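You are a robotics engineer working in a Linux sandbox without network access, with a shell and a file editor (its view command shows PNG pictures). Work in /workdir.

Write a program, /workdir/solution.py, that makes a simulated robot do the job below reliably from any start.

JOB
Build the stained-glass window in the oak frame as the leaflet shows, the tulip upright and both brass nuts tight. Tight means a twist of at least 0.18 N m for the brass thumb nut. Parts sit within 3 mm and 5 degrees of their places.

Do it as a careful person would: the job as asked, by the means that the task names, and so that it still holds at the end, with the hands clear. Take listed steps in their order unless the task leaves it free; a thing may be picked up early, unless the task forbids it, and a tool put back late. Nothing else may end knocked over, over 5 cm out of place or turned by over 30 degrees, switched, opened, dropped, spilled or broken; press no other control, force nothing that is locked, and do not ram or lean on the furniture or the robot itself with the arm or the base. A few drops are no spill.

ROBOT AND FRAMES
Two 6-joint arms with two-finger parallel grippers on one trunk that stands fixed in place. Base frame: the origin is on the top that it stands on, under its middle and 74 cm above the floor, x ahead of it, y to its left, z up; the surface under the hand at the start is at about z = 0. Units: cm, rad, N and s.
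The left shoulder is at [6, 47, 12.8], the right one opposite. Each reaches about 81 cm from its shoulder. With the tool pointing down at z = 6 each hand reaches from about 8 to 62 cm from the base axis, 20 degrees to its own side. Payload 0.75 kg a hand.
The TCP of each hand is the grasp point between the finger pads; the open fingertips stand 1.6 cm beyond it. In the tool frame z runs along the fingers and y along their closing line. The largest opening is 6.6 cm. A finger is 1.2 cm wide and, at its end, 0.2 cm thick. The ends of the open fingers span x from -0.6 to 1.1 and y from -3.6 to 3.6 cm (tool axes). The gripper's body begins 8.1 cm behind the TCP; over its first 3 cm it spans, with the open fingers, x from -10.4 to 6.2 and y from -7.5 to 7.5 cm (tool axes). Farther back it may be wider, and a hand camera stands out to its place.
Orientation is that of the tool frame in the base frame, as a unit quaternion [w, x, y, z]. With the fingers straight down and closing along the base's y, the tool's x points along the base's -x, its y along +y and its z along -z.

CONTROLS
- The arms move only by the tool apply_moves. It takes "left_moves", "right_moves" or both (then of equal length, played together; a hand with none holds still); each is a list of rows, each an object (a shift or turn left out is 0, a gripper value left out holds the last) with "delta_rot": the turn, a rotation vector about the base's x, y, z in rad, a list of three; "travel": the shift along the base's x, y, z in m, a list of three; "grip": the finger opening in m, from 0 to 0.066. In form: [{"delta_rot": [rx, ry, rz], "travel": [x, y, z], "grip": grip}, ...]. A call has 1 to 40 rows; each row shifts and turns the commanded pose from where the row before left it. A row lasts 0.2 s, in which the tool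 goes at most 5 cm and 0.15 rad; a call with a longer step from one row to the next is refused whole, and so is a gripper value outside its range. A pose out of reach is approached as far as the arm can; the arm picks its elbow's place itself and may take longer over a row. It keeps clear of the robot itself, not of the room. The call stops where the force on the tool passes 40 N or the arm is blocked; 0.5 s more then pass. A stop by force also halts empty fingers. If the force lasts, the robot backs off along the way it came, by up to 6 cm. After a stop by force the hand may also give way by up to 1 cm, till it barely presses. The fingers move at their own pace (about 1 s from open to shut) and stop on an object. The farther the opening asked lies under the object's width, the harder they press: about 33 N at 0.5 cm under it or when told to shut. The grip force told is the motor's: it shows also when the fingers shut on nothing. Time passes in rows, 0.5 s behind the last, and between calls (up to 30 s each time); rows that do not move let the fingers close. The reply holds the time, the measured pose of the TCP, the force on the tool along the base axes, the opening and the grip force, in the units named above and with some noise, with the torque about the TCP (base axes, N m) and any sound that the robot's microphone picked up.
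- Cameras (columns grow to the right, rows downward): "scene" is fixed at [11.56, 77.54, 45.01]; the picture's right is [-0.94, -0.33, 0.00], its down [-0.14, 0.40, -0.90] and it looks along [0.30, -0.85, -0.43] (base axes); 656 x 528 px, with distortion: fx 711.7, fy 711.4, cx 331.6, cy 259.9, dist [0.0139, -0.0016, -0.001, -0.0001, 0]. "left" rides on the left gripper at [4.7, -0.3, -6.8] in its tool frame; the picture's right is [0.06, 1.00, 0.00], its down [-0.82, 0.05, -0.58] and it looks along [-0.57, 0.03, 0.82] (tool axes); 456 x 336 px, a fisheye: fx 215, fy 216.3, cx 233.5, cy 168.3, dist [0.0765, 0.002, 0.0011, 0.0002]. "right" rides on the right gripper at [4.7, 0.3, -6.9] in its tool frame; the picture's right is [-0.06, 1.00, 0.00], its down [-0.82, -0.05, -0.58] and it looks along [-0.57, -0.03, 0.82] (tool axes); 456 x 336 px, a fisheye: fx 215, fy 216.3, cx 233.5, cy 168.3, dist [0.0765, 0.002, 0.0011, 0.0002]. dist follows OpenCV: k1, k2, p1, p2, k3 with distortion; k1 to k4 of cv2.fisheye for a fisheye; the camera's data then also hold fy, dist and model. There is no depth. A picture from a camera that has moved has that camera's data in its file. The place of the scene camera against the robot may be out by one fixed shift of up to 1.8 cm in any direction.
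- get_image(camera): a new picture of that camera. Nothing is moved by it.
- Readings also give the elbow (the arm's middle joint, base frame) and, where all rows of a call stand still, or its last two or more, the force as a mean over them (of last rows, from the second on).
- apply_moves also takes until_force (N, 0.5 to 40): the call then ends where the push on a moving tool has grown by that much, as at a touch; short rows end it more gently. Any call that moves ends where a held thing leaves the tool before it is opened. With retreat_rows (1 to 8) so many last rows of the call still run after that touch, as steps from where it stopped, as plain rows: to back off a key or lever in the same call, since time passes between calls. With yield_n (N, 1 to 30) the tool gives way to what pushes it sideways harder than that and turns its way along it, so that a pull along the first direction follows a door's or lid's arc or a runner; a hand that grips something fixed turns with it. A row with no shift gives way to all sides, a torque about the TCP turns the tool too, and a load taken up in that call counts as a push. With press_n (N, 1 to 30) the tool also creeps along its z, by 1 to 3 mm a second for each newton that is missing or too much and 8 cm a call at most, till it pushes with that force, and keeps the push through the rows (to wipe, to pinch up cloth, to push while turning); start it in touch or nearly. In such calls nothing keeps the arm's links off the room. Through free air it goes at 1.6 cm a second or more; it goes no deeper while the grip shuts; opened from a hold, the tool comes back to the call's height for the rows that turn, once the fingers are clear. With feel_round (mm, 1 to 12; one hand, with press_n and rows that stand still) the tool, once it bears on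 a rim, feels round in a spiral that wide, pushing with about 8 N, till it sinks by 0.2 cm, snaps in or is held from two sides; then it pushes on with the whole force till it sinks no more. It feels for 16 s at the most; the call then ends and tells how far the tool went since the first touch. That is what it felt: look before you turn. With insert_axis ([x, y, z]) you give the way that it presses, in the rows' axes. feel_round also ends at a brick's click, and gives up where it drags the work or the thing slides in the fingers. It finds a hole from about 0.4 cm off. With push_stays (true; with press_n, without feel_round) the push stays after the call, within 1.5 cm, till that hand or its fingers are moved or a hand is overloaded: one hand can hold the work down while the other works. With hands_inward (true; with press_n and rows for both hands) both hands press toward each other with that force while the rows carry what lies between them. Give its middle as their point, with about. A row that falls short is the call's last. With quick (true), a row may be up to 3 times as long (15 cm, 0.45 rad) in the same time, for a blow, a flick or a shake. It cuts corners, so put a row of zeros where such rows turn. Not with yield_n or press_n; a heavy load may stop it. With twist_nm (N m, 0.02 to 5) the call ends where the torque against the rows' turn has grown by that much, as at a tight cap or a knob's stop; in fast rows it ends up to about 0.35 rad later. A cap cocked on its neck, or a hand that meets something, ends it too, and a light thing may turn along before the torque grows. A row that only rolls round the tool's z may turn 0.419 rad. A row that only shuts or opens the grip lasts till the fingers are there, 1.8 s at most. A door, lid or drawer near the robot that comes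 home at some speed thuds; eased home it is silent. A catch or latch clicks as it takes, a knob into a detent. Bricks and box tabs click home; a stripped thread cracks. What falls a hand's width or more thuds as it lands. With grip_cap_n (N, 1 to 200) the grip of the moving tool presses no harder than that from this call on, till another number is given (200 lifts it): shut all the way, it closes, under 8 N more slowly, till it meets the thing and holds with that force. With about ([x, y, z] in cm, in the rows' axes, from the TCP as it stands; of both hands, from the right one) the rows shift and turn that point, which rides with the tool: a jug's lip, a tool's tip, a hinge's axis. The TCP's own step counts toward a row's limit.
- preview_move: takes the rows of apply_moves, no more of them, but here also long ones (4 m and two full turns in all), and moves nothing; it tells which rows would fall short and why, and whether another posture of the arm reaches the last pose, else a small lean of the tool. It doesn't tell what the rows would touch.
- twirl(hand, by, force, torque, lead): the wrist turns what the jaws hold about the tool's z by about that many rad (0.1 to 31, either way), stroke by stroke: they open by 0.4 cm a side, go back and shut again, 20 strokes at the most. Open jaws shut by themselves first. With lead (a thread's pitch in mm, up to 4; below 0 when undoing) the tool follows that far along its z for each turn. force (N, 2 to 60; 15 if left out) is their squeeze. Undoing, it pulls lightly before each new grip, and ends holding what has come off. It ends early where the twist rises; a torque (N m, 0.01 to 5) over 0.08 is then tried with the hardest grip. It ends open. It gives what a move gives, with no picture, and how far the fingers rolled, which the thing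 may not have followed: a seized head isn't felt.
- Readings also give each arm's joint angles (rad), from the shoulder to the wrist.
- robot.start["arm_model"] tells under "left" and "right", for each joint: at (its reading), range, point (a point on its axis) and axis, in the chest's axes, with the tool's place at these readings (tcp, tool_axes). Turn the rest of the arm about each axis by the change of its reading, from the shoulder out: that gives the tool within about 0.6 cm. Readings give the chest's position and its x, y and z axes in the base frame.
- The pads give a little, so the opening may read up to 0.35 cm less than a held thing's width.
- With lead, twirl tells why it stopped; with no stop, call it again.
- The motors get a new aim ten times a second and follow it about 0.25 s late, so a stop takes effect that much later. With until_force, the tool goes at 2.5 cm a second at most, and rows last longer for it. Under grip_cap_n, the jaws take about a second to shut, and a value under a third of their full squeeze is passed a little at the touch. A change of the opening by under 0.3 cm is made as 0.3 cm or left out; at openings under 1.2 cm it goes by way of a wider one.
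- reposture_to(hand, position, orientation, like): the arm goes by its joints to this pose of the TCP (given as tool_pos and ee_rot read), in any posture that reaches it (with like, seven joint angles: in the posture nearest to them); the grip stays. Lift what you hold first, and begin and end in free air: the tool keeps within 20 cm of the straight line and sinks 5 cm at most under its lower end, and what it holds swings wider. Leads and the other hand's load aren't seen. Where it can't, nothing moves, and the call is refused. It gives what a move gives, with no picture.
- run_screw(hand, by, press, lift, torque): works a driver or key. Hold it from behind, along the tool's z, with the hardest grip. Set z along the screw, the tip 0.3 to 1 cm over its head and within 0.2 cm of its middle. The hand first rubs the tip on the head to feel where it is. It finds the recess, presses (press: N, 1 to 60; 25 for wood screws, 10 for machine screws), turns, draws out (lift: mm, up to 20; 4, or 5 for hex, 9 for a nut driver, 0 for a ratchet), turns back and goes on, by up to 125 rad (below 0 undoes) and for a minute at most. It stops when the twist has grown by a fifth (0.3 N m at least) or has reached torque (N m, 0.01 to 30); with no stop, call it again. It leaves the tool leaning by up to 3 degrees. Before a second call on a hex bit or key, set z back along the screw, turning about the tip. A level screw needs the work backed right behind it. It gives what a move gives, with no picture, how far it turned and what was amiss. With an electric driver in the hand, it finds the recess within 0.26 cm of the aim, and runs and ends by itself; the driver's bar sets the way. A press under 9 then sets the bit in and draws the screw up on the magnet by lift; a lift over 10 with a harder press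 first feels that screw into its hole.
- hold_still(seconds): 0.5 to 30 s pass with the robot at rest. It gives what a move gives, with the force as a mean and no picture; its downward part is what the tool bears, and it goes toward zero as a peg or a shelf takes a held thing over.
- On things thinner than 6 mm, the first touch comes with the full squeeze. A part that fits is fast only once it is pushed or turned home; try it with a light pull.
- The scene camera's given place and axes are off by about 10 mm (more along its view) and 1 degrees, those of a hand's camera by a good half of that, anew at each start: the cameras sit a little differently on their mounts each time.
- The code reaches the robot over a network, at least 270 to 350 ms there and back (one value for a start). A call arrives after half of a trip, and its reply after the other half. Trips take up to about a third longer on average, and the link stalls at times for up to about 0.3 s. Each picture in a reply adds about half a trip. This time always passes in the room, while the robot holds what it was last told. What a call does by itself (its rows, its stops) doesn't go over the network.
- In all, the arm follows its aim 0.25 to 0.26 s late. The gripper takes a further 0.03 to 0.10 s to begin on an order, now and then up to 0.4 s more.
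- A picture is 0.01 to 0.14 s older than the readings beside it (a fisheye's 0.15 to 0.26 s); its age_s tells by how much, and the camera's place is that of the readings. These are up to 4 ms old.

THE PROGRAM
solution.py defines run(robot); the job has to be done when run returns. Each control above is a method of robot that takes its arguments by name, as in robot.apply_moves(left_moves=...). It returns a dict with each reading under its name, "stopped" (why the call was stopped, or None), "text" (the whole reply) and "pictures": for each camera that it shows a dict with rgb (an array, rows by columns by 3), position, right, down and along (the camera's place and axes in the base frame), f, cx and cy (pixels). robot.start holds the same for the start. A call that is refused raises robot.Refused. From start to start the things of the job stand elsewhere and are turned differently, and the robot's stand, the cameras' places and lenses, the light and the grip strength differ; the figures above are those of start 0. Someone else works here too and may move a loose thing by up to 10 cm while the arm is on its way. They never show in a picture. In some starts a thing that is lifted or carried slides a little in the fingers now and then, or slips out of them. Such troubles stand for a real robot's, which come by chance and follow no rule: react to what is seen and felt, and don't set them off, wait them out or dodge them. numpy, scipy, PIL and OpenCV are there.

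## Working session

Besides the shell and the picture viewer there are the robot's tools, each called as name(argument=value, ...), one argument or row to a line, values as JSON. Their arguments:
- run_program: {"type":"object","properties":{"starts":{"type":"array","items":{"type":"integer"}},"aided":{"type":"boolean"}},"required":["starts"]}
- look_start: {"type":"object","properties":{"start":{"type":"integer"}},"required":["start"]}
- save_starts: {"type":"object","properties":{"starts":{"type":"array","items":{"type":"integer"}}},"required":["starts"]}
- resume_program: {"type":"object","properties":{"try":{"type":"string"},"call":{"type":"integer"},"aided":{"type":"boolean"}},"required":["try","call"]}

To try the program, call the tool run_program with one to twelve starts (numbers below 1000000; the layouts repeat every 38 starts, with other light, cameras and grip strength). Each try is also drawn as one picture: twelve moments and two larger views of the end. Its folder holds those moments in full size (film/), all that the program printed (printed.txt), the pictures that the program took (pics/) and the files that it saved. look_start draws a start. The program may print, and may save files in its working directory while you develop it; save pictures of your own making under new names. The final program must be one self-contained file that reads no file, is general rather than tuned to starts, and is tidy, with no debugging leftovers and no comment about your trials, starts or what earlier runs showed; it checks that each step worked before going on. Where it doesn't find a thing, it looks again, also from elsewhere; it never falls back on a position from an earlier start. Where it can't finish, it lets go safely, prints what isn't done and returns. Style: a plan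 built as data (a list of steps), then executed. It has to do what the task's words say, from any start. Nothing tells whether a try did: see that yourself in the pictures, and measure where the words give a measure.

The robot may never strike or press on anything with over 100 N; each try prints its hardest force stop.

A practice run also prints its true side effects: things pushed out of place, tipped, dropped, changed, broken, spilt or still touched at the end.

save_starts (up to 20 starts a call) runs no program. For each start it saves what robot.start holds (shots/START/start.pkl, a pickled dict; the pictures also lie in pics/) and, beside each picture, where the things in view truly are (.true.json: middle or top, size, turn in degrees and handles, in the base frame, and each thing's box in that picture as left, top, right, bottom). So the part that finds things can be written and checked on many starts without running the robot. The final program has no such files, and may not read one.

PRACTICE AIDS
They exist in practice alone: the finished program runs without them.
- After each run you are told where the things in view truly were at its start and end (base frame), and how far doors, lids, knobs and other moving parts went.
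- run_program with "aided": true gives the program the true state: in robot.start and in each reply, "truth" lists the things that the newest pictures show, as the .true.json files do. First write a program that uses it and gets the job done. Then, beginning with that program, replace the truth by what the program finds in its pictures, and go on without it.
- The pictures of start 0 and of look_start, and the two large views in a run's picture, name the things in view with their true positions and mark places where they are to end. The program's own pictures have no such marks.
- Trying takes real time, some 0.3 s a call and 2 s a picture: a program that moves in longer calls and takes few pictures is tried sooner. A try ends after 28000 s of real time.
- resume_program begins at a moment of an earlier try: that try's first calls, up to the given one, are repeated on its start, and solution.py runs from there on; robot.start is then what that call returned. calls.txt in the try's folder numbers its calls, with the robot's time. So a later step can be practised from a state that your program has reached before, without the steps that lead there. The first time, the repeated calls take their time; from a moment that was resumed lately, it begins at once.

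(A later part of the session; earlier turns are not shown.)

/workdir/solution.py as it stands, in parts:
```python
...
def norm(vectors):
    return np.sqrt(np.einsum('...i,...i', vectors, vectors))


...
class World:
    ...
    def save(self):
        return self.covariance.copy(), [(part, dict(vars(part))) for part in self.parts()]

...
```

View /workdir/tmp/ends_033.png

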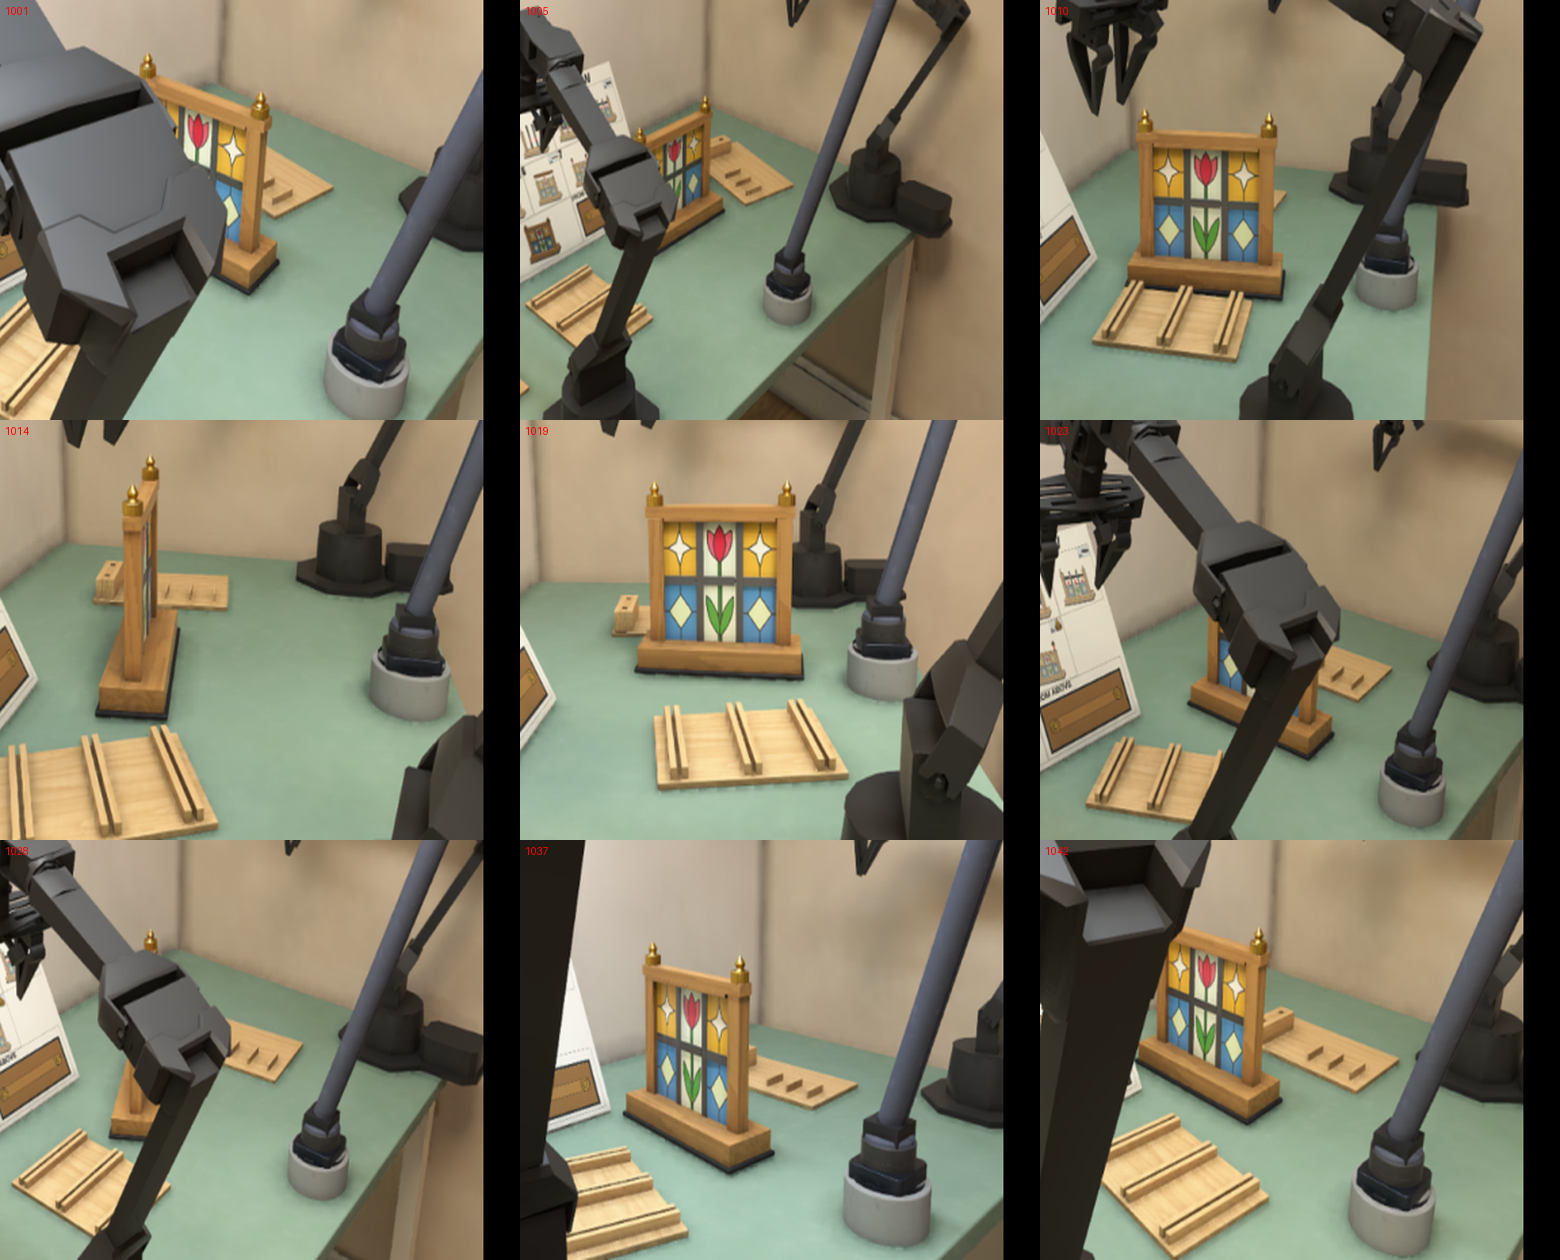

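View /workdir/tmp/last_1023.png

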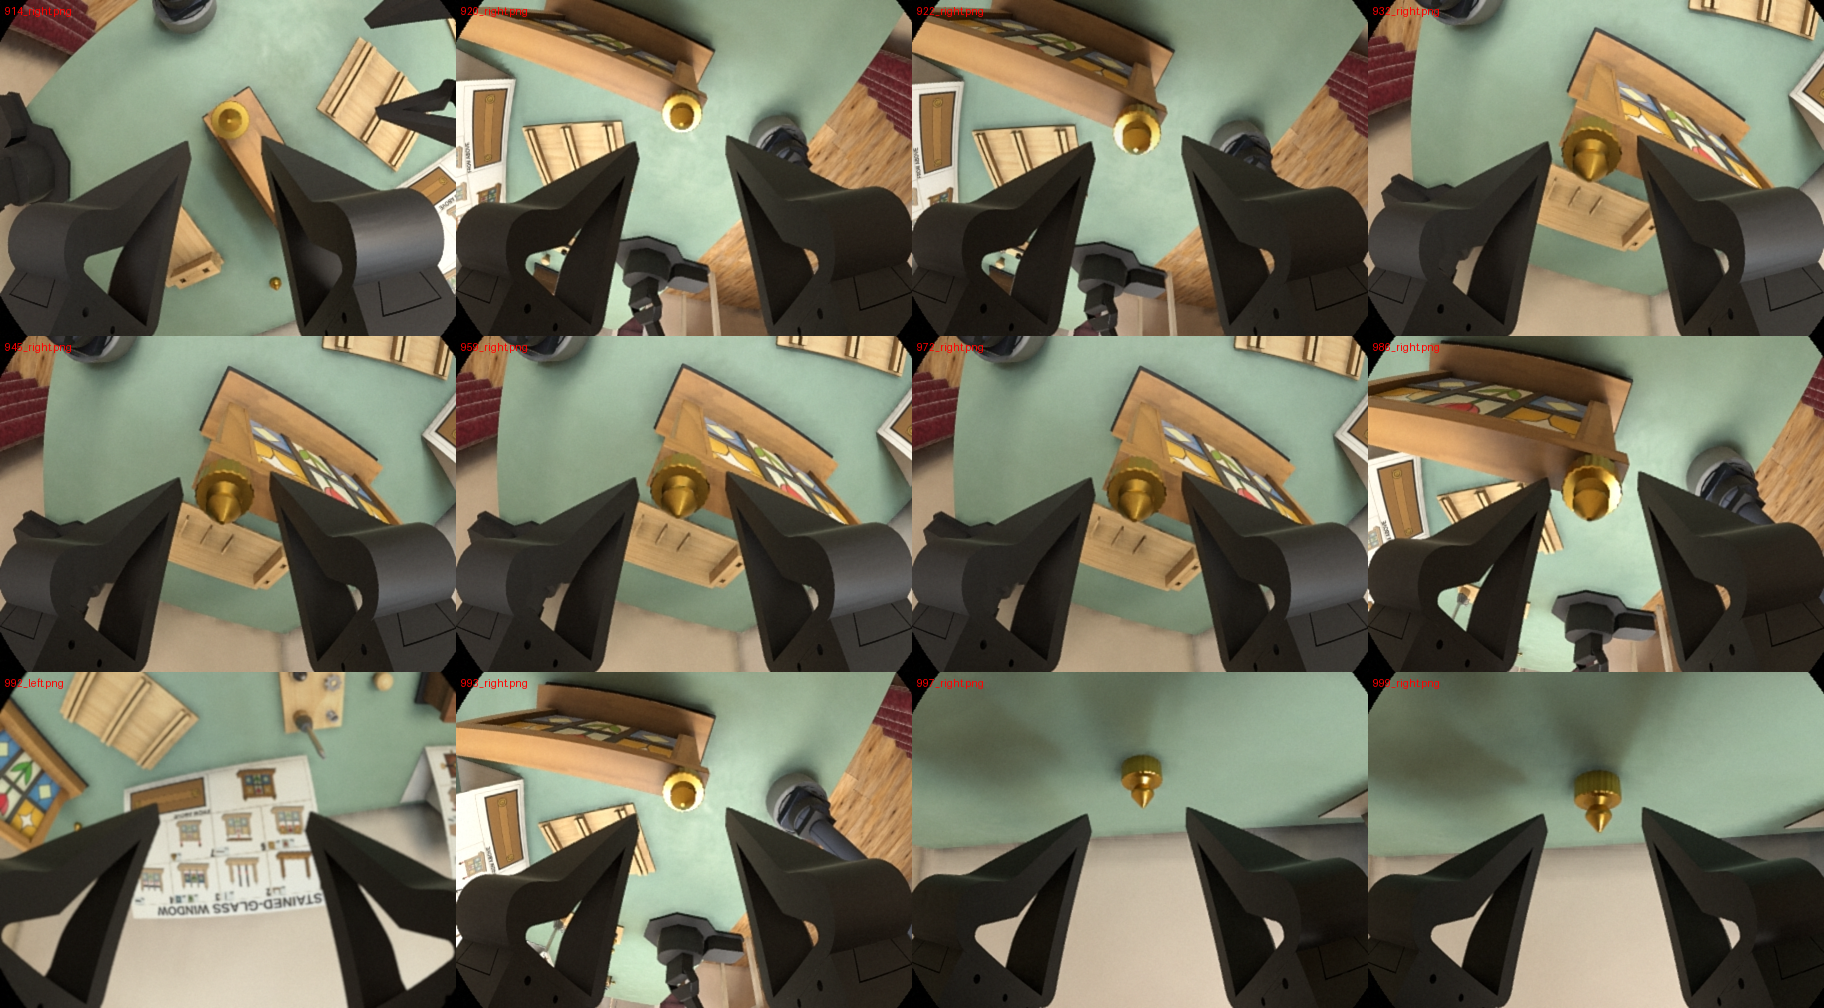

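View /workdir/tmp/first_1032.png

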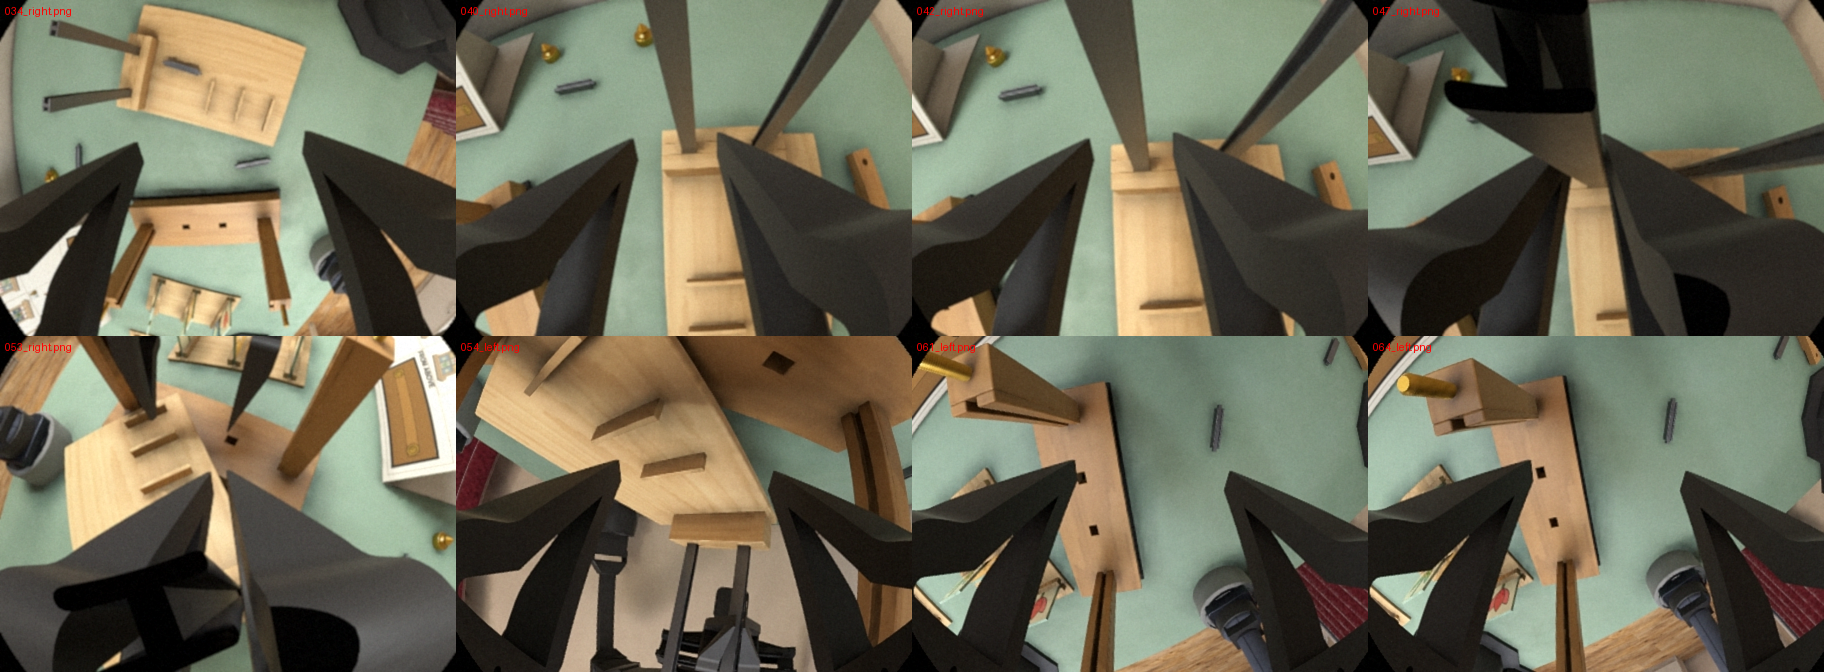

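```bash
cd /workdir; cat > tmp/endsheet2.py <<'E'
import glob
from PIL import Image, ImageDraw
sheet=Image.new('RGB',(456*4,336*3))
for r,s in enumerate([1014,1023,1028]):
    fs=sorted(glob.glob(f'runs/033_start{s}/pics/*.png'),key=lambda f:int(f.split('/')[-1].split('_')[0]))
    for i,f in enumerate(fs[-4:]):
        im=Image.open(f).convert('RGB').resize((456,336)); ImageDraw.Draw(im).text((5,5),f'{s} '+f.split('/')[-1],fill='red')
        sheet.paste(im,(i*456,r*336))
sheet.save('tmp/last3.png')
E
python3 tmp/endsheet2.py; sed -n 2050,2300p solution.py; sed -n 1815,1845p solution.py
```

```text
            raise Trouble('no hand can turn the nut')
        return best[1], best[2] * STROKE_STEP


# ---------------------------------------------------------------- taking and passing things

STRIP_WIDTHS, WEDGED_TILT = (0.9, 1.2), 5 * DEG


def across_strip(thing, grip):
    return thing.kind in (SHORT, LONG) and grip.width in STRIP_WIDTHS


def between_fingers(thing):
    """Whether a held thing, as it is thought to sit, reaches in between the pads."""
    pads = itertools.product((-0.1, 0.35, 0.8), np.linspace(-0.5, 0.5, 15) * thing.parent.opening, (0.0, 0.5, 1.0, 1.45))
    return thing.kind.shape.distance(carry(invert(thing.place), np.array(list(pads)))).min() < 0.1


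class Mistaken(Trouble):
    """A thing is where it was thought to be, but rests otherwise."""


class Hands:
    """Takes things, passes them from hand to hand and lets them go."""

    def __init__(self, world, driver, eyes):
        self.world, self.driver, self.eyes = world, driver, eyes

    def in_hand(self, thing, *sigmas):
        """A covariance for a held thing from deviations in the tool's axes."""
        to_thing = adjoint(invert(thing.place) @ shift(*PAD))
        return to_thing @ spread(*sigmas) @ to_thing.T

    def sighted(self, view, thing):
        """Looks whether a thing, and the stand that it rests in, are where they were."""
        ease, stand = min(len(thing.failed_picks), 3), thing.parent
        enough = 0.35 - 0.05 * ease if thing.kind is PANE else 0.42 - 0.02 * ease
        if isinstance(stand, Arm):
            return self.eyes.measure(view, thing).quality > enough - 0.15
        if stand is None:
            to_thing = adjoint(invert(pose(thing.place[:3, :3], thing.place[:3, 3] - thing.middle())))
            doubts = [to_thing @ spread(size, size, size / 4, size, size, 6 * size) @ to_thing.T for size in (0.1, 0.7)]
            return self.eyes.follow(view, thing, doubts, enough).quality > enough
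        if self.eyes.follow(view, stand, (STAYED, NUDGED)).quality > 0.6:
            enough -= 0.15
        return self.eyes.measure(view, thing).quality > enough

    def require_same_side(self, view, strip):
        """Tells from near by whether a loose short strip lies flat or on edge, and makes sure that this was known."""
        before, on_edge = self.world.save(), abs(strip.world()[2, 2]) > 0.7
        quality, state = self.eyes.suppose_there(strip, [view])
        self.world.restore(state)
        if quality > 0.4 and on_edge != (abs(strip.world()[2, 2]) > 0.7):
            raise Mistaken(f'the {strip.name} rests on another side')
        self.world.restore(before)

    def reach(self, thing, pick):
        """Brings the open fingers round a thing, looking at it on the way."""
        arm = pick.arm
        self.driver.grip(arm, pick.opening)
        self.driver.travel(arm, arm.joints_for(thing.world() @ pick.tool @ shift(z=-STAND_OFF)))
        for back in (STAND_OFF, 2.6):
            self.driver.glide(arm, thing.world() @ pick.tool @ shift(z=-back))
            view = self.eyes.snap(arm)
            self.eyes.measure_fingers(view)
            if back == STAND_OFF and thing.kind is SHORT and thing.parent is None and len(thing.failed_picks) % 3 != 2:
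                self.require_same_side(view, thing)
            if not self.sighted(view, thing):
                self.world.blanks += [thing.middle()] * (thing.parent is None)
                raise Trouble(f'the {thing.name} is not seen where it was')
        deeper = 0.12 * min(len(thing.failed_picks), 2) * (thing.parent is None)
        for _ in range(3):
            target = shift(z=-deeper) @ thing.world() @ pick.tool
            if not self.driver.glide(arm, target, 0.8) or norm(target[:3, 3] - arm.world()[:3, 3]) < 0.18:
                break
        if norm(target[:3, 3] - arm.world()[:3, 3]) > 0.6:
            raise Trouble(f'the fingers do not get round the {thing.name}')

    def shut_on(self, thing, pick):
        """Shuts the fingers; their gap tells whether they hold the thing."""
        arm, grip, stand = pick.arm, pick.grip, thing.parent
        self.driver.grip(arm, 0.0)
        least, most = STRIP_WIDTHS if across_strip(thing, grip) else (grip.width, grip.width)
        if not max(least - max(0.45, least / 5), EMPTY) < arm.opening < most + 0.1:
            raise Trouble(f'the fingers missed the {thing.name}')
        off = twist_of(invert(pick.tool) @ invert(thing.world()) @ arm.world()) * (1, 0, 1, 0, 1, 0)
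        arm.load, arm.grip = thing, grip
        thing.home = (stand, thing.place) if stand and stand.kind else None
        self.world.reset(thing, arm, invert(grip.tool @ twisted(off)), np.zeros((6, 6)))
        self.world.loosen(thing, self.in_hand(thing, 0.12, 0.03, 0.12, 1.0, 2.0, 1.0))
        if stand and stand.kind:
            self.world.loosen(stand, spread(0.3, 0.3, 0, 0, 0, 1.5))

    def grasp(self, thing, pick):
        """Takes hold of a thing; if that fails, the hand opens and draws back."""
        try:
            self.reach(thing, pick)
            self.shut_on(thing, pick)
        except Trouble as trouble:
            thing.failed_picks += (thing.world() @ pick.tool,)
            thing.missing = not isinstance(thing.parent, Arm) and not isinstance(trouble, Mistaken)
            self.driver.grip(pick.arm, pick.opening)
            self.back_off(pick.arm)
            raise

    def stands_by(self, thing):
        corners = carry(thing.world(), thing.kind.shape.corners)
        return [stand for stand in self.world.things
                if stand.kind in STANDS and stand.kind.shape.rough_distance(carry(invert(stand.world()), corners)).min() < 1]

    def comes_along(self, stand, thing, view):
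        """Whether a stand has come up with a thing: its weight has tilted a long strip, or it is not seen on the table."""
        if thing.home:
            return thing.kind is LONG and abs(thing.world()[2, 2]) < np.cos(WEDGED_TILT)
        seen = self.eyes.follow(view, stand, (STAYED, NUDGED))
        return seen.amount > 80 and seen.quality < 0.2

    def take(self, thing, pick):
        """Takes a thing and lifts it free; if it does not come, or not alone, the hand lets it be."""
        arm, parent, stands = pick.arm, thing.parent, self.stands_by(thing)
        self.driver.park(arm.other)
        clear = thing.middle()[2] + lift_for(thing)
        self.grasp(thing, pick)
        low = arm.world()
        for _ in range(3):
            self.driver.glide(arm, shift(z=clear - thing.middle()[2]) @ arm.world())
            view = self.check_hold(arm)
            if any(self.comes_along(stand, thing, view) for stand in stands):
                self.driver.glide(arm, low, 0.6)
                break
            if thing.middle()[2] > clear - 0.8:
                return
        if thing.middle()[2] < clear - 1.6:
            self.driver.relax(arm)
            self.let_go(arm, parent)
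            thing.failed_picks += (arm.world(),)
            self.back_off(arm)
            self.world.lose(thing)
            raise Trouble(f'the {thing.name} does not come free')

    def feel_strip(self, arm):
        """A strip is wider than it is thick, so the fingers' gap tells which way round it is held."""
        thing, grip, width = arm.load, arm.grip, STRIP_WIDTHS[int(arm.opening > 0.95)]
        if across_strip(thing, grip) and width != grip.width:
            middle = thing.kind.shape.middle
            quarter = shift(*middle) @ turn(X if thing.kind is SHORT else Z, np.pi / 2) @ shift(*-middle)
            seating = grip.seating if thing.kind is LONG else 0 if width < 1 else NEVER
            arm.grip = Grip(quarter @ grip.tool, width, grip.cost, seating)
            self.world.relabel(thing, invert(quarter))

    def check_hold(self, arm):
        """Looks where the held thing now sits in the fingers, and gives that view."""
        self.feel_strip(arm)
        view = self.eyes.snap(arm)
        self.see_held(view, arm.load)
        return view

    def see_held(self, view, thing):
        """Follows a held thing that may have slid in the fingers, and tells whether the view shows it well."""
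        doubts = [self.in_hand(thing, move, 0, move, tilt, swing, tilt)
                  for move, tilt, swing in ((0.04, 0.2, 0.6), (0.35, 0.5, 7.0), (0.9, 0.5, 15.0))]
        if thing.kind is PANE and thing.parent.grip.width < 1:
            return view.arm is not thing.parent and self.see_motif(view, thing, doubts)
        before = self.world.save()
        for count in (3, 2, 1):
            seen = self.eyes.follow(view, thing, doubts[:count])
            if count == 1 or between_fingers(thing):
                break
            self.world.restore(before)
        slide = self.eyes.slide_of(view, thing) if thing.kind is LONG and seen.quality > 0.45 else 0.0
        if slide:
            before, thing.place = self.world.save(), thing.place @ shift(z=slide)
            self.world.loosen(thing, spread(0, 0, 0.25, 0, 0, 0))
            slid = self.eyes.measure(view, thing)
            if slid.quality < seen.quality - 0.01 or (slid.quality - 0.4) * slid.amount < (seen.quality - 0.4) * seen.amount + 0.5:
                self.world.restore(before)
        return seen.quality > 0.45 and seen.amount > 6

    def see_motif(self, view, pane, doubts):
        """Finds a held pane by its motif, and then fits its edges as far as the motif bears that out."""
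        stayed, _ = self.eyes.face([view], pane, pane.world(), 0.4).find(pane.name, np.array([-4, 0, 4]) * DEG)
        likeness, place = self.eyes.face([view], pane, pane.world(), 4.0).find(pane.name, np.arange(-60, 61, 5) * DEG)
        if likeness > max(stayed + 0.07, LIKE):
            pane.place = invert(pane.parent.world()) @ place
            self.world.loosen(pane, doubts[1] / 2)
        before = self.world.save()
        for count in (2, 1):
            self.eyes.follow(view, pane, doubts[:count], 0.3 if likeness > LIKE else 0.45)
            fitted, _ = self.eyes.face([view], pane, pane.world(), 0.4).find(pane.name)
            if fitted > likeness - 0.1:
                return fitted > LIKE
            self.world.restore(before)
        return False

    def require_unmoved(self, thing, place):
        """Makes sure that a held thing still sits in the fingers about as it did."""
        slid = twist_of(shift(*-PAD) @ thing.place @ invert(place) @ shift(*PAD))
        if norm(slid[:3]) > 0.7 or norm(slid[3:]) > 8 * DEG:
            raise Trouble(f'the {thing.name} has slid in the fingers')

    def inspect(self, pane):
        """Looks at a held pane with the other hand's camera, for its own sees it only edge on."""
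        arm, place, views = pane.parent, pane.place, []
        points = carry(pane.world(), PANE.shape.middle + 0.6 * (PANE.shape.corners - PANE.shape.middle))
        for _ in range(2):
            self.eyes.go_to_see(arm.other, points, (16, 32), (-20, 85), lambda backs: -25 * np.abs(backs @ pane.world()[:3, 1]),
                                self.world.shapes([pane]), views)
            views.append(self.eyes.snap(arm.other))
            if self.see_held(views[-1], pane):
                break
        self.require_unmoved(pane, place)

    def held_grip(self, arm):
        return arm.grip._replace(tool=invert(arm.load.place))

    def let_go(self, arm, parent, room=0.8):
        thing, arm.load = arm.load, None
        self.world.attach(thing, parent)
        self.driver.grip(arm, opening_for(arm.grip, room))

    def back_off(self, arm, distance=STAND_OFF):
        """Draws the hand away, the clearest way between straight back and straight up."""
        tool, obstacles = arm.world(), self.world.obstacles(arm)
        ways = [unit(share * Z - (1 - share) * tool[:3, 2] + 0.01 * X) for share in (0, 0.25, 0.5, 0.75, 1)]
        paths = [straight(arm, tool, shift(*way * distance) @ tool) for way in ways]
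        marks = []
        for joints in paths:
            gaps = clearance(arm, joints[1:], obstacles, cap=1.0)
            marks.append(gaps.min() + gaps.mean() + 20 * min(joint_room(arm.side, joints).min(), 0))
        self.driver.follow(arm, paced(arm.side, paths[np.argmax(marks)], 1.5, 0.09))

    def hand_over(self, thing, pick, meeting):
        giver, taker = pick.arm.other, pick.arm
        self.driver.park(taker)
        self.driver.travel(giver, meeting)
        place = thing.place
        self.check_hold(giver)
        self.require_unmoved(thing, place)
        if thing.kind is PANE and giver.grip.width < 1:
            self.inspect(thing)
        self.grasp(thing, pick)
        giver.load = None
        self.driver.grip(giver, opening_for(giver.grip, 1.0))
        self.driver.glide(giver, giver.world() @ shift(z=-STAND_OFF))
        self.check_hold(taker)

    def put_down(self, arm, place):
        thing = arm.load
        self.driver.park(arm.other)
        self.driver.travel(arm, arm.joints_for(shift(z=STAND_OFF) @ place @ invert(thing.place)))

def opening_for(grip, room=2.0):
    return round(min(grip.width + room, WIDEST), 1)


def lift_for(thing):
    """How far a thing has to rise to be free of what it rests in."""
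    if thing.parent and thing.parent.kind is FRAME:
        return STUD_TOP + 0.5 - carry(thing.place, thing.kind.shape.corners)[:, 2].min()
    return 4.5 if thing.kind is LONG else 3.8 if thing.kind is PANE else 3.0


def raised(places, heights):
    """Each of the poses at each of the heights above it."""
    return np.array([shift(z=height) for height in heights]) @ places[:, None]


def tip_lift(tools):
    """How far to raise poses of the tool for a held thing and the fingertips to clear the table."""
    return 0.2 + np.maximum(-carry(tools, fingertips(3.0))[..., 2].min(-1), 0)


def by_width(grips):
    """The numbers of the grips, in groups of one width."""
    return {width: [number for number, grip in enumerate(grips) if grip.width == width]
            for width in {grip.width for grip in grips}}


def nearness(gaps, margin):
    """What it costs to come so near to an obstacle."""
    return np.where(gaps > margin, 1.2 * np.maximum(1.5 - gaps, 0) ** 2 + 30 * np.maximum(0.35 - gaps, 0) ** 2, np.inf)
```

View /workdir/tmp/last3.png

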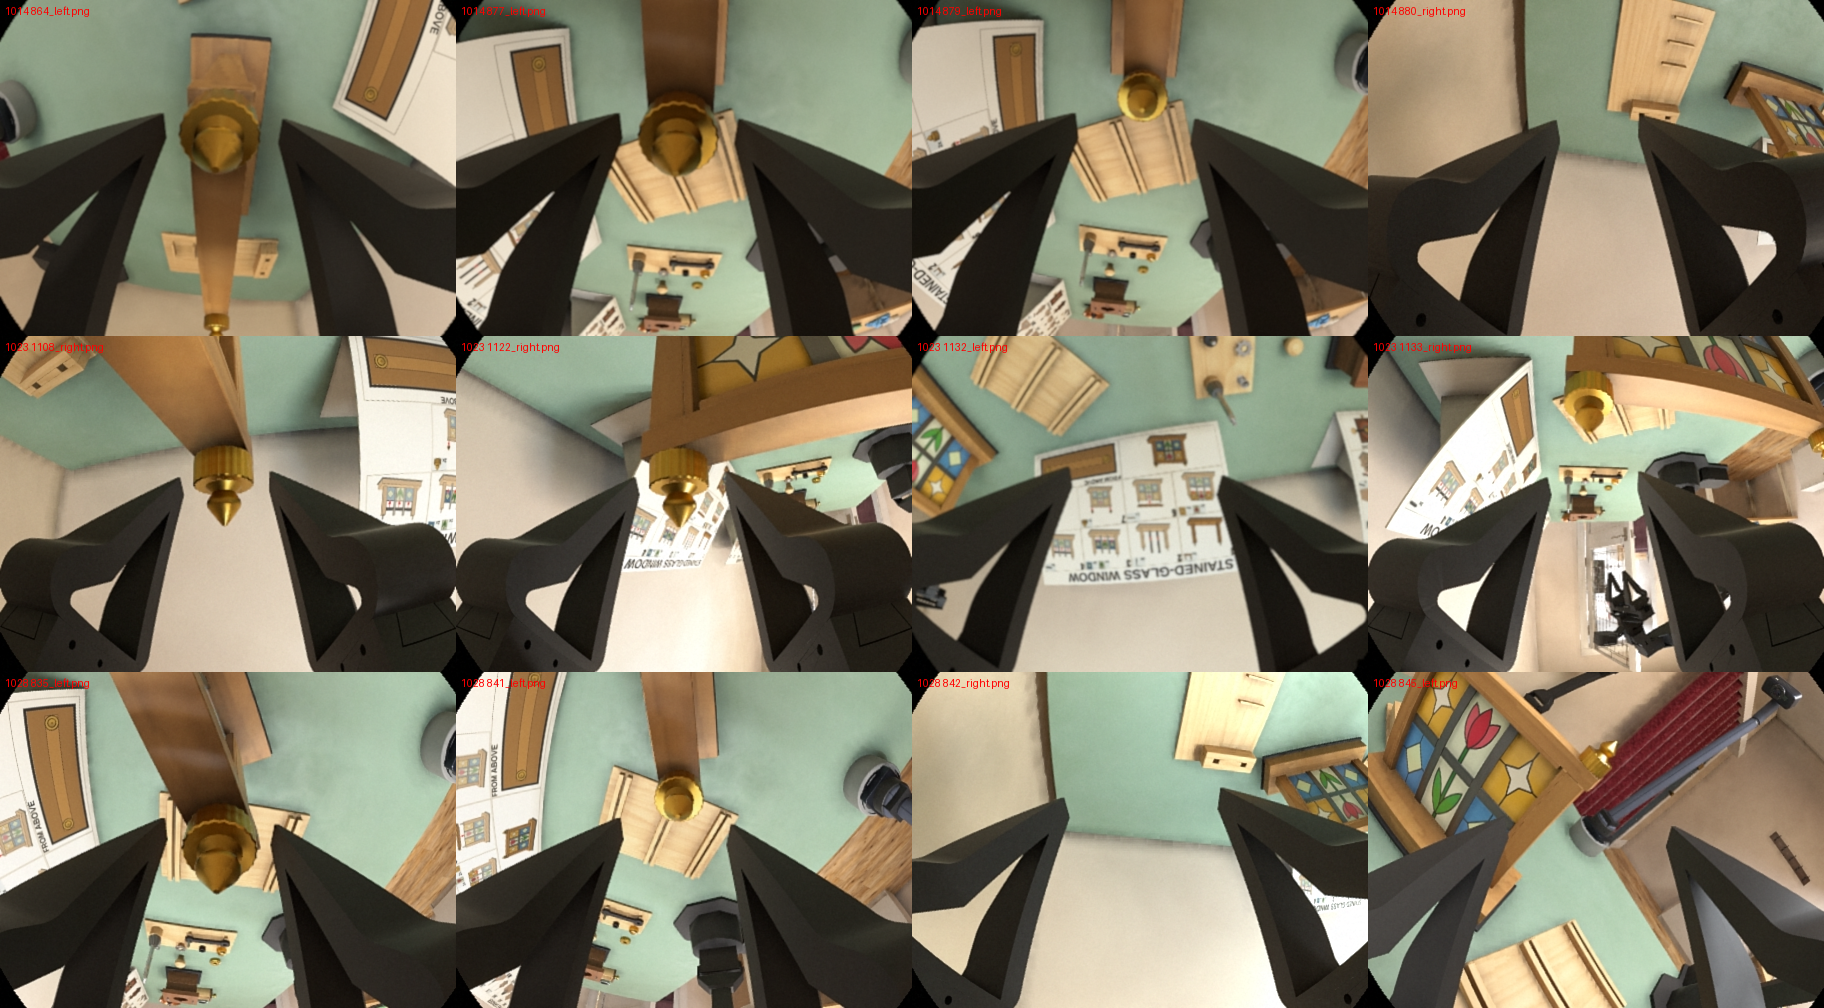

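```bash
cd /workdir; cat > tmp/tol.py <<'E'
import numpy as np, glob
from PIL import Image, ImageDraw
# frame; long x2; short x3; lower x3; upper x3; rail; nuts  (x, y, z, turn) as told after the run
D={
1001:[(34.1,-5.7,-174),[(30.9,-6.1,6),(37.2,-5.4,6)],[(40.5,-5.0,6),(34.1,-5.7,6),(27.7,-6.4,6),(40.5,-5.0,6),(34.1,-5.8,6),(27.7,-6.4,6),(27.7,-6.4,6),(34.1,-5.7,6),(40.5,-5.0,6),(34.0,-5.8,-174)],[(44.4,-4.6),(23.7,-6.8)]],
1005:[(35.1,-3.2,-93),[(35.0,-6.4,-93),(35.3,0,-94)],[(34.8,-9.7,-93),(35.5,3.2,87),(35.1,-3.2,-93),(35.5,3.2,87),(35.1,-3.2,87),(34.8,-9.7,87),(34.8,-9.7,-94),(35.1,-3.2,-93),(35.4,3.2,87),(35.2,-3.3,-93)],[(34.6,-13.6),(35.7,7.2)]],
1010:[(29.9,5.3,-171),[(26.7,4.8,9),(33.1,5.8,9)],[(36.3,6.3,9),(29.9,5.3,-171),(23.6,4.3,-171),(36.3,6.3,10),(29.9,5.3,-171),(23.6,4.2,-171),(23.6,4.3,-170),(30.0,5.3,9),(36.3,6.4,-171),(29.9,5.3,-171)],[(40.2,7.0),(19.6,3.6)]],
1014:[(37.4,0.3,-82),[(37.9,-2.9,-82),(37.0,3.4,-82)],[(37.4,.3,-82),(38.3,-6,-82),(36.6,6.6,-82),(38.3,-6.1,-83),(37.5,.3,98),(36.6,6.6,-82),(38.3,-6,-82),(37.5,.2,-82),(36.6,6.6,97),(37.4,.2,98)],[(36.0,10.6),(38.8,-10.1)]],
1019:[(24.5,-6.1,177),[(21.3,-6,-3),(27.7,-6.3,-3)],[(18.2,-5.8,-3),(31,-6.4,177),(24.6,-6.1,-3),(18.1,-5.8,-3),(24.5,-6.1,177),(31,-6.4,-3),(18.2,-5.8,-3),(24.6,-6.2,177),(31,-6.4,-3),(24.6,-6.2,-3)],[(14.1,-5.6),(35,-6.6)]],
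1023:[(31.4,-2.3,2),[(28.2,-2.4,2),(34.6,-2.2,3)],[(25,-2.6,2),(31.4,-2.3,3),(37.9,-2,-177),(37.8,-2,3),(31.4,-2.3,2),(24.9,-2.6,2),(25,-2.6,-178),(31.3,-2.4,-178),(37.7,-2,2),(31.3,-2.3,3)],[]],
1028:[(37.4,1,121),[(39,-1.8,-59),(35.7,3.7,-59)],[(37.3,.9,121),(40.7,-4.6,-59),(34.1,6.4,121),(40.7,-4.6,-59),(37.3,.9,121),(34.1,6.4,-59),(40.7,-4.6,-59),(37.4,.9,-59),(34.1,6.4,-60),(37.3,.9,-59)],[(42.8,-8),(32,9.9)]],
1037:[(33.5,.2,176),[(36.7,0,-4),(30.3,.5,-4)],[(27.2,.7,-3),(39.9,-.2,175),(33.5,.2,176),(39.9,-.2,-4),(33.5,.2,176),(27.1,.7,176),(39.9,-.2,-5),(33.6,.2,-4),(27.2,.7,-3),(33.6,.3,-4)],[(43.9,-.5),(23.1,1)]],
1042:[(38.6,-7.1,-180),[(35.4,-7.2,1),(41.8,-7.1,1)],[(45,-7.1,1),(32.2,-7.2,0),(38.5,-7.1,0),(32.2,-7.2,-179),(38.6,-7.1,-179),(45,-7.1,-180),(32.2,-7.2,-180),(38.5,-7.1,-179),(44.9,-7.1,1),(38.6,-7.2,1)],[(28.1,-7.2),(49,-7.1)]]}
for s,(f,L,M,N) in D.items():
    u=np.array([np.cos(np.radians(f[2])),np.sin(np.radians(f[2]))]); c=np.array(f[:2])
    off=lambda p,spots:min(np.linalg.norm(np.array(p[:2])-c-u*k) for k in spots)
    e=[off(p,(-3.2,3.2)) for p in L]+[off(p,(-6.4,0,6.4)) for p in M]+[off(p,(-10.4,10.4)) for p in N]
    a=[abs((p[2]-f[2]+90)%180-90) for p in L+M]
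    print(s,'worst mm %.1f  worst deg %d'%(10*max(e),max(a)))
fs=sorted(glob.glob('runs/033_start1014/pics/*.png'),key=lambda f:int(f.split('/')[-1].split('_')[0]))
pick=fs[-64:-4:3][:20]
sheet=Image.new('RGB',(365*5,269*4))
for i,f in enumerate(pick):
    im=Image.open(f).convert('RGB').resize((365,269)); ImageDraw.Draw(im).text((5,5),f.split('/')[-1],fill='red')
    sheet.paste(im,((i%5)*365,(i//5)*269))
sheet.save('tmp/tulip_1014.png')
E
python3 tmp/tol.py; cmp solution.py runs/033_start1001/solution.py && echo "file is the one tried"; grep -n -i "open(\|truth\|pickle\|imread\|imwrite\|np.load\|debug\|start [0-9]" solution.py; grep -n "^import\|^from" solution.py
```

```text
1001 worst mm 1.4  worst deg 0
1005 worst mm 1.4  worst deg 1
1010 worst mm 1.3  worst deg 1
1014 worst mm 1.4  worst deg 1
1019 worst mm 1.4  worst deg 0
1023 worst mm 1.4  worst deg 1
1028 worst mm 1.4  worst deg 1
1037 worst mm 1.4  worst deg 1
1042 worst mm 1.4  worst deg 1
file is the one tried
8:import contextlib
9:import functools
10:import itertools
11:from collections import namedtuple
13:import cv2
14:import numpy as np
15:from scipy.linalg import block_diag
16:from scipy.optimize import linear_sum_assignment
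17:from scipy.spatial import ConvexHull
18:from scipy.spatial.transform import Rotation
```

View /workdir/tmp/tulip_1014.png

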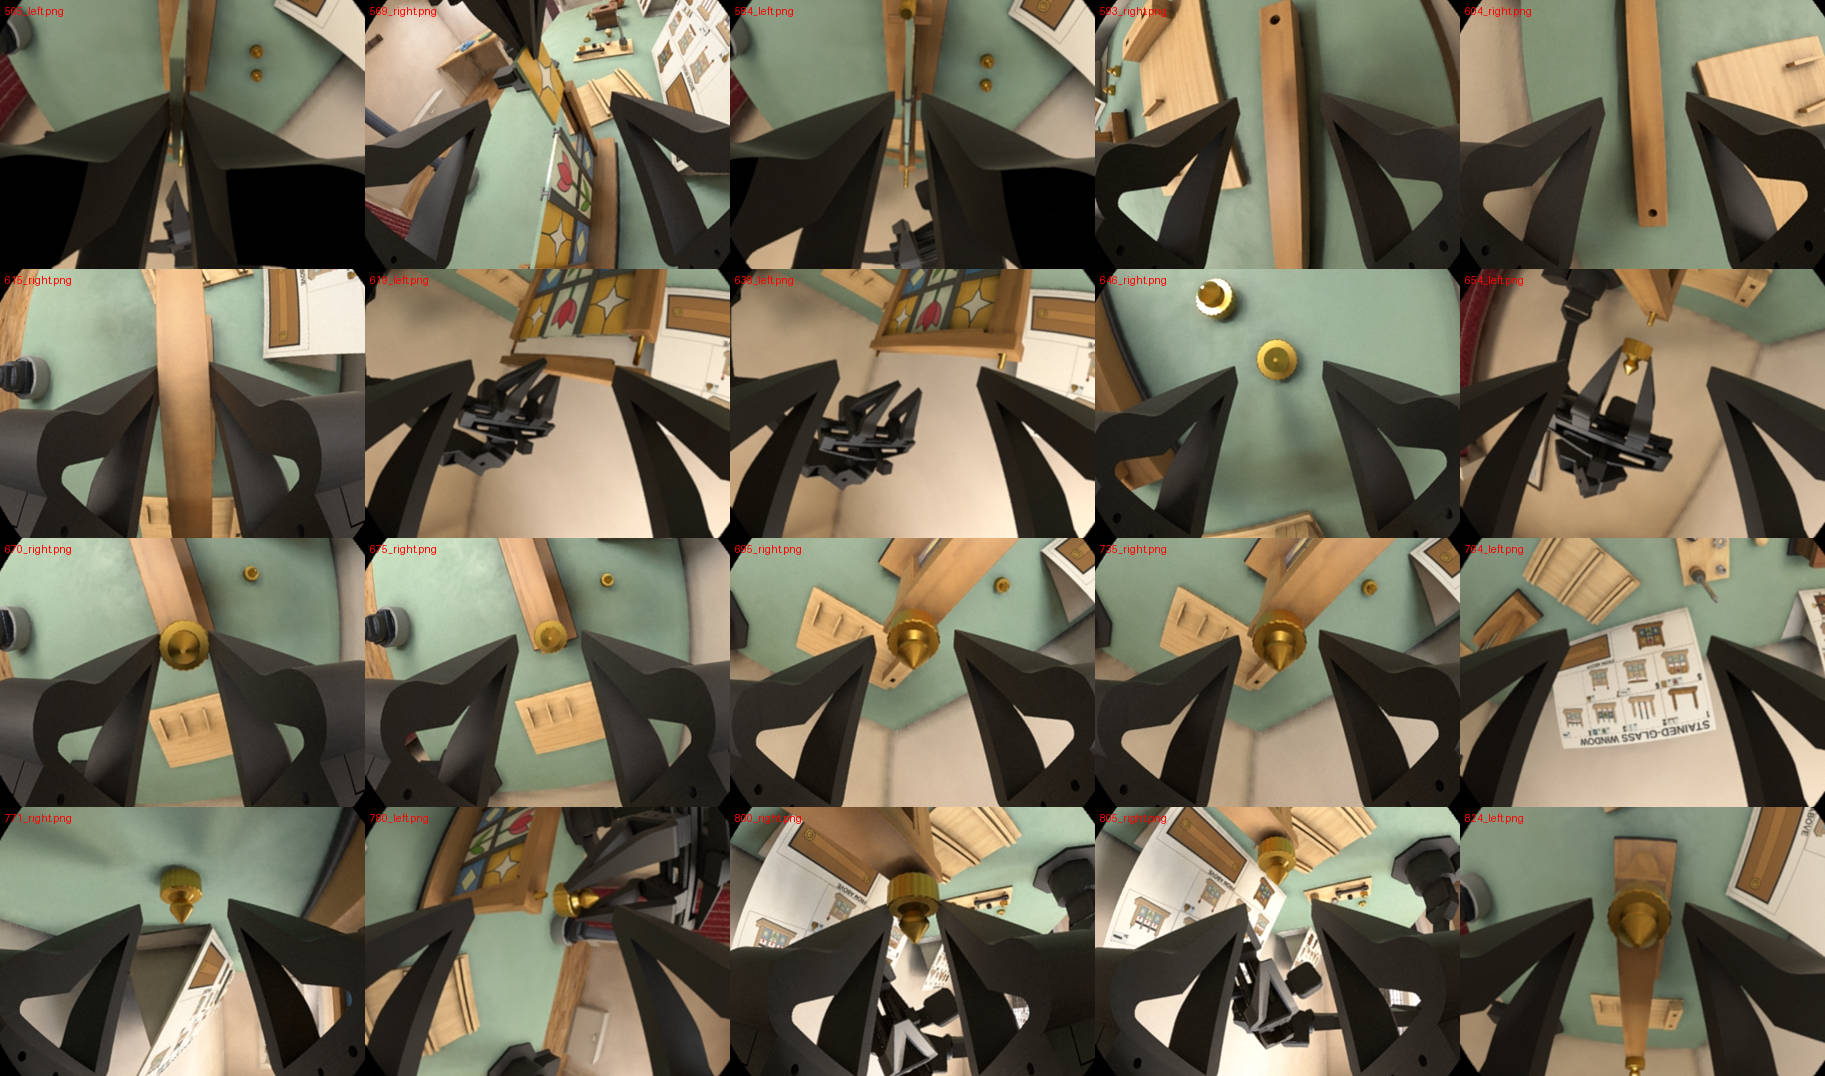

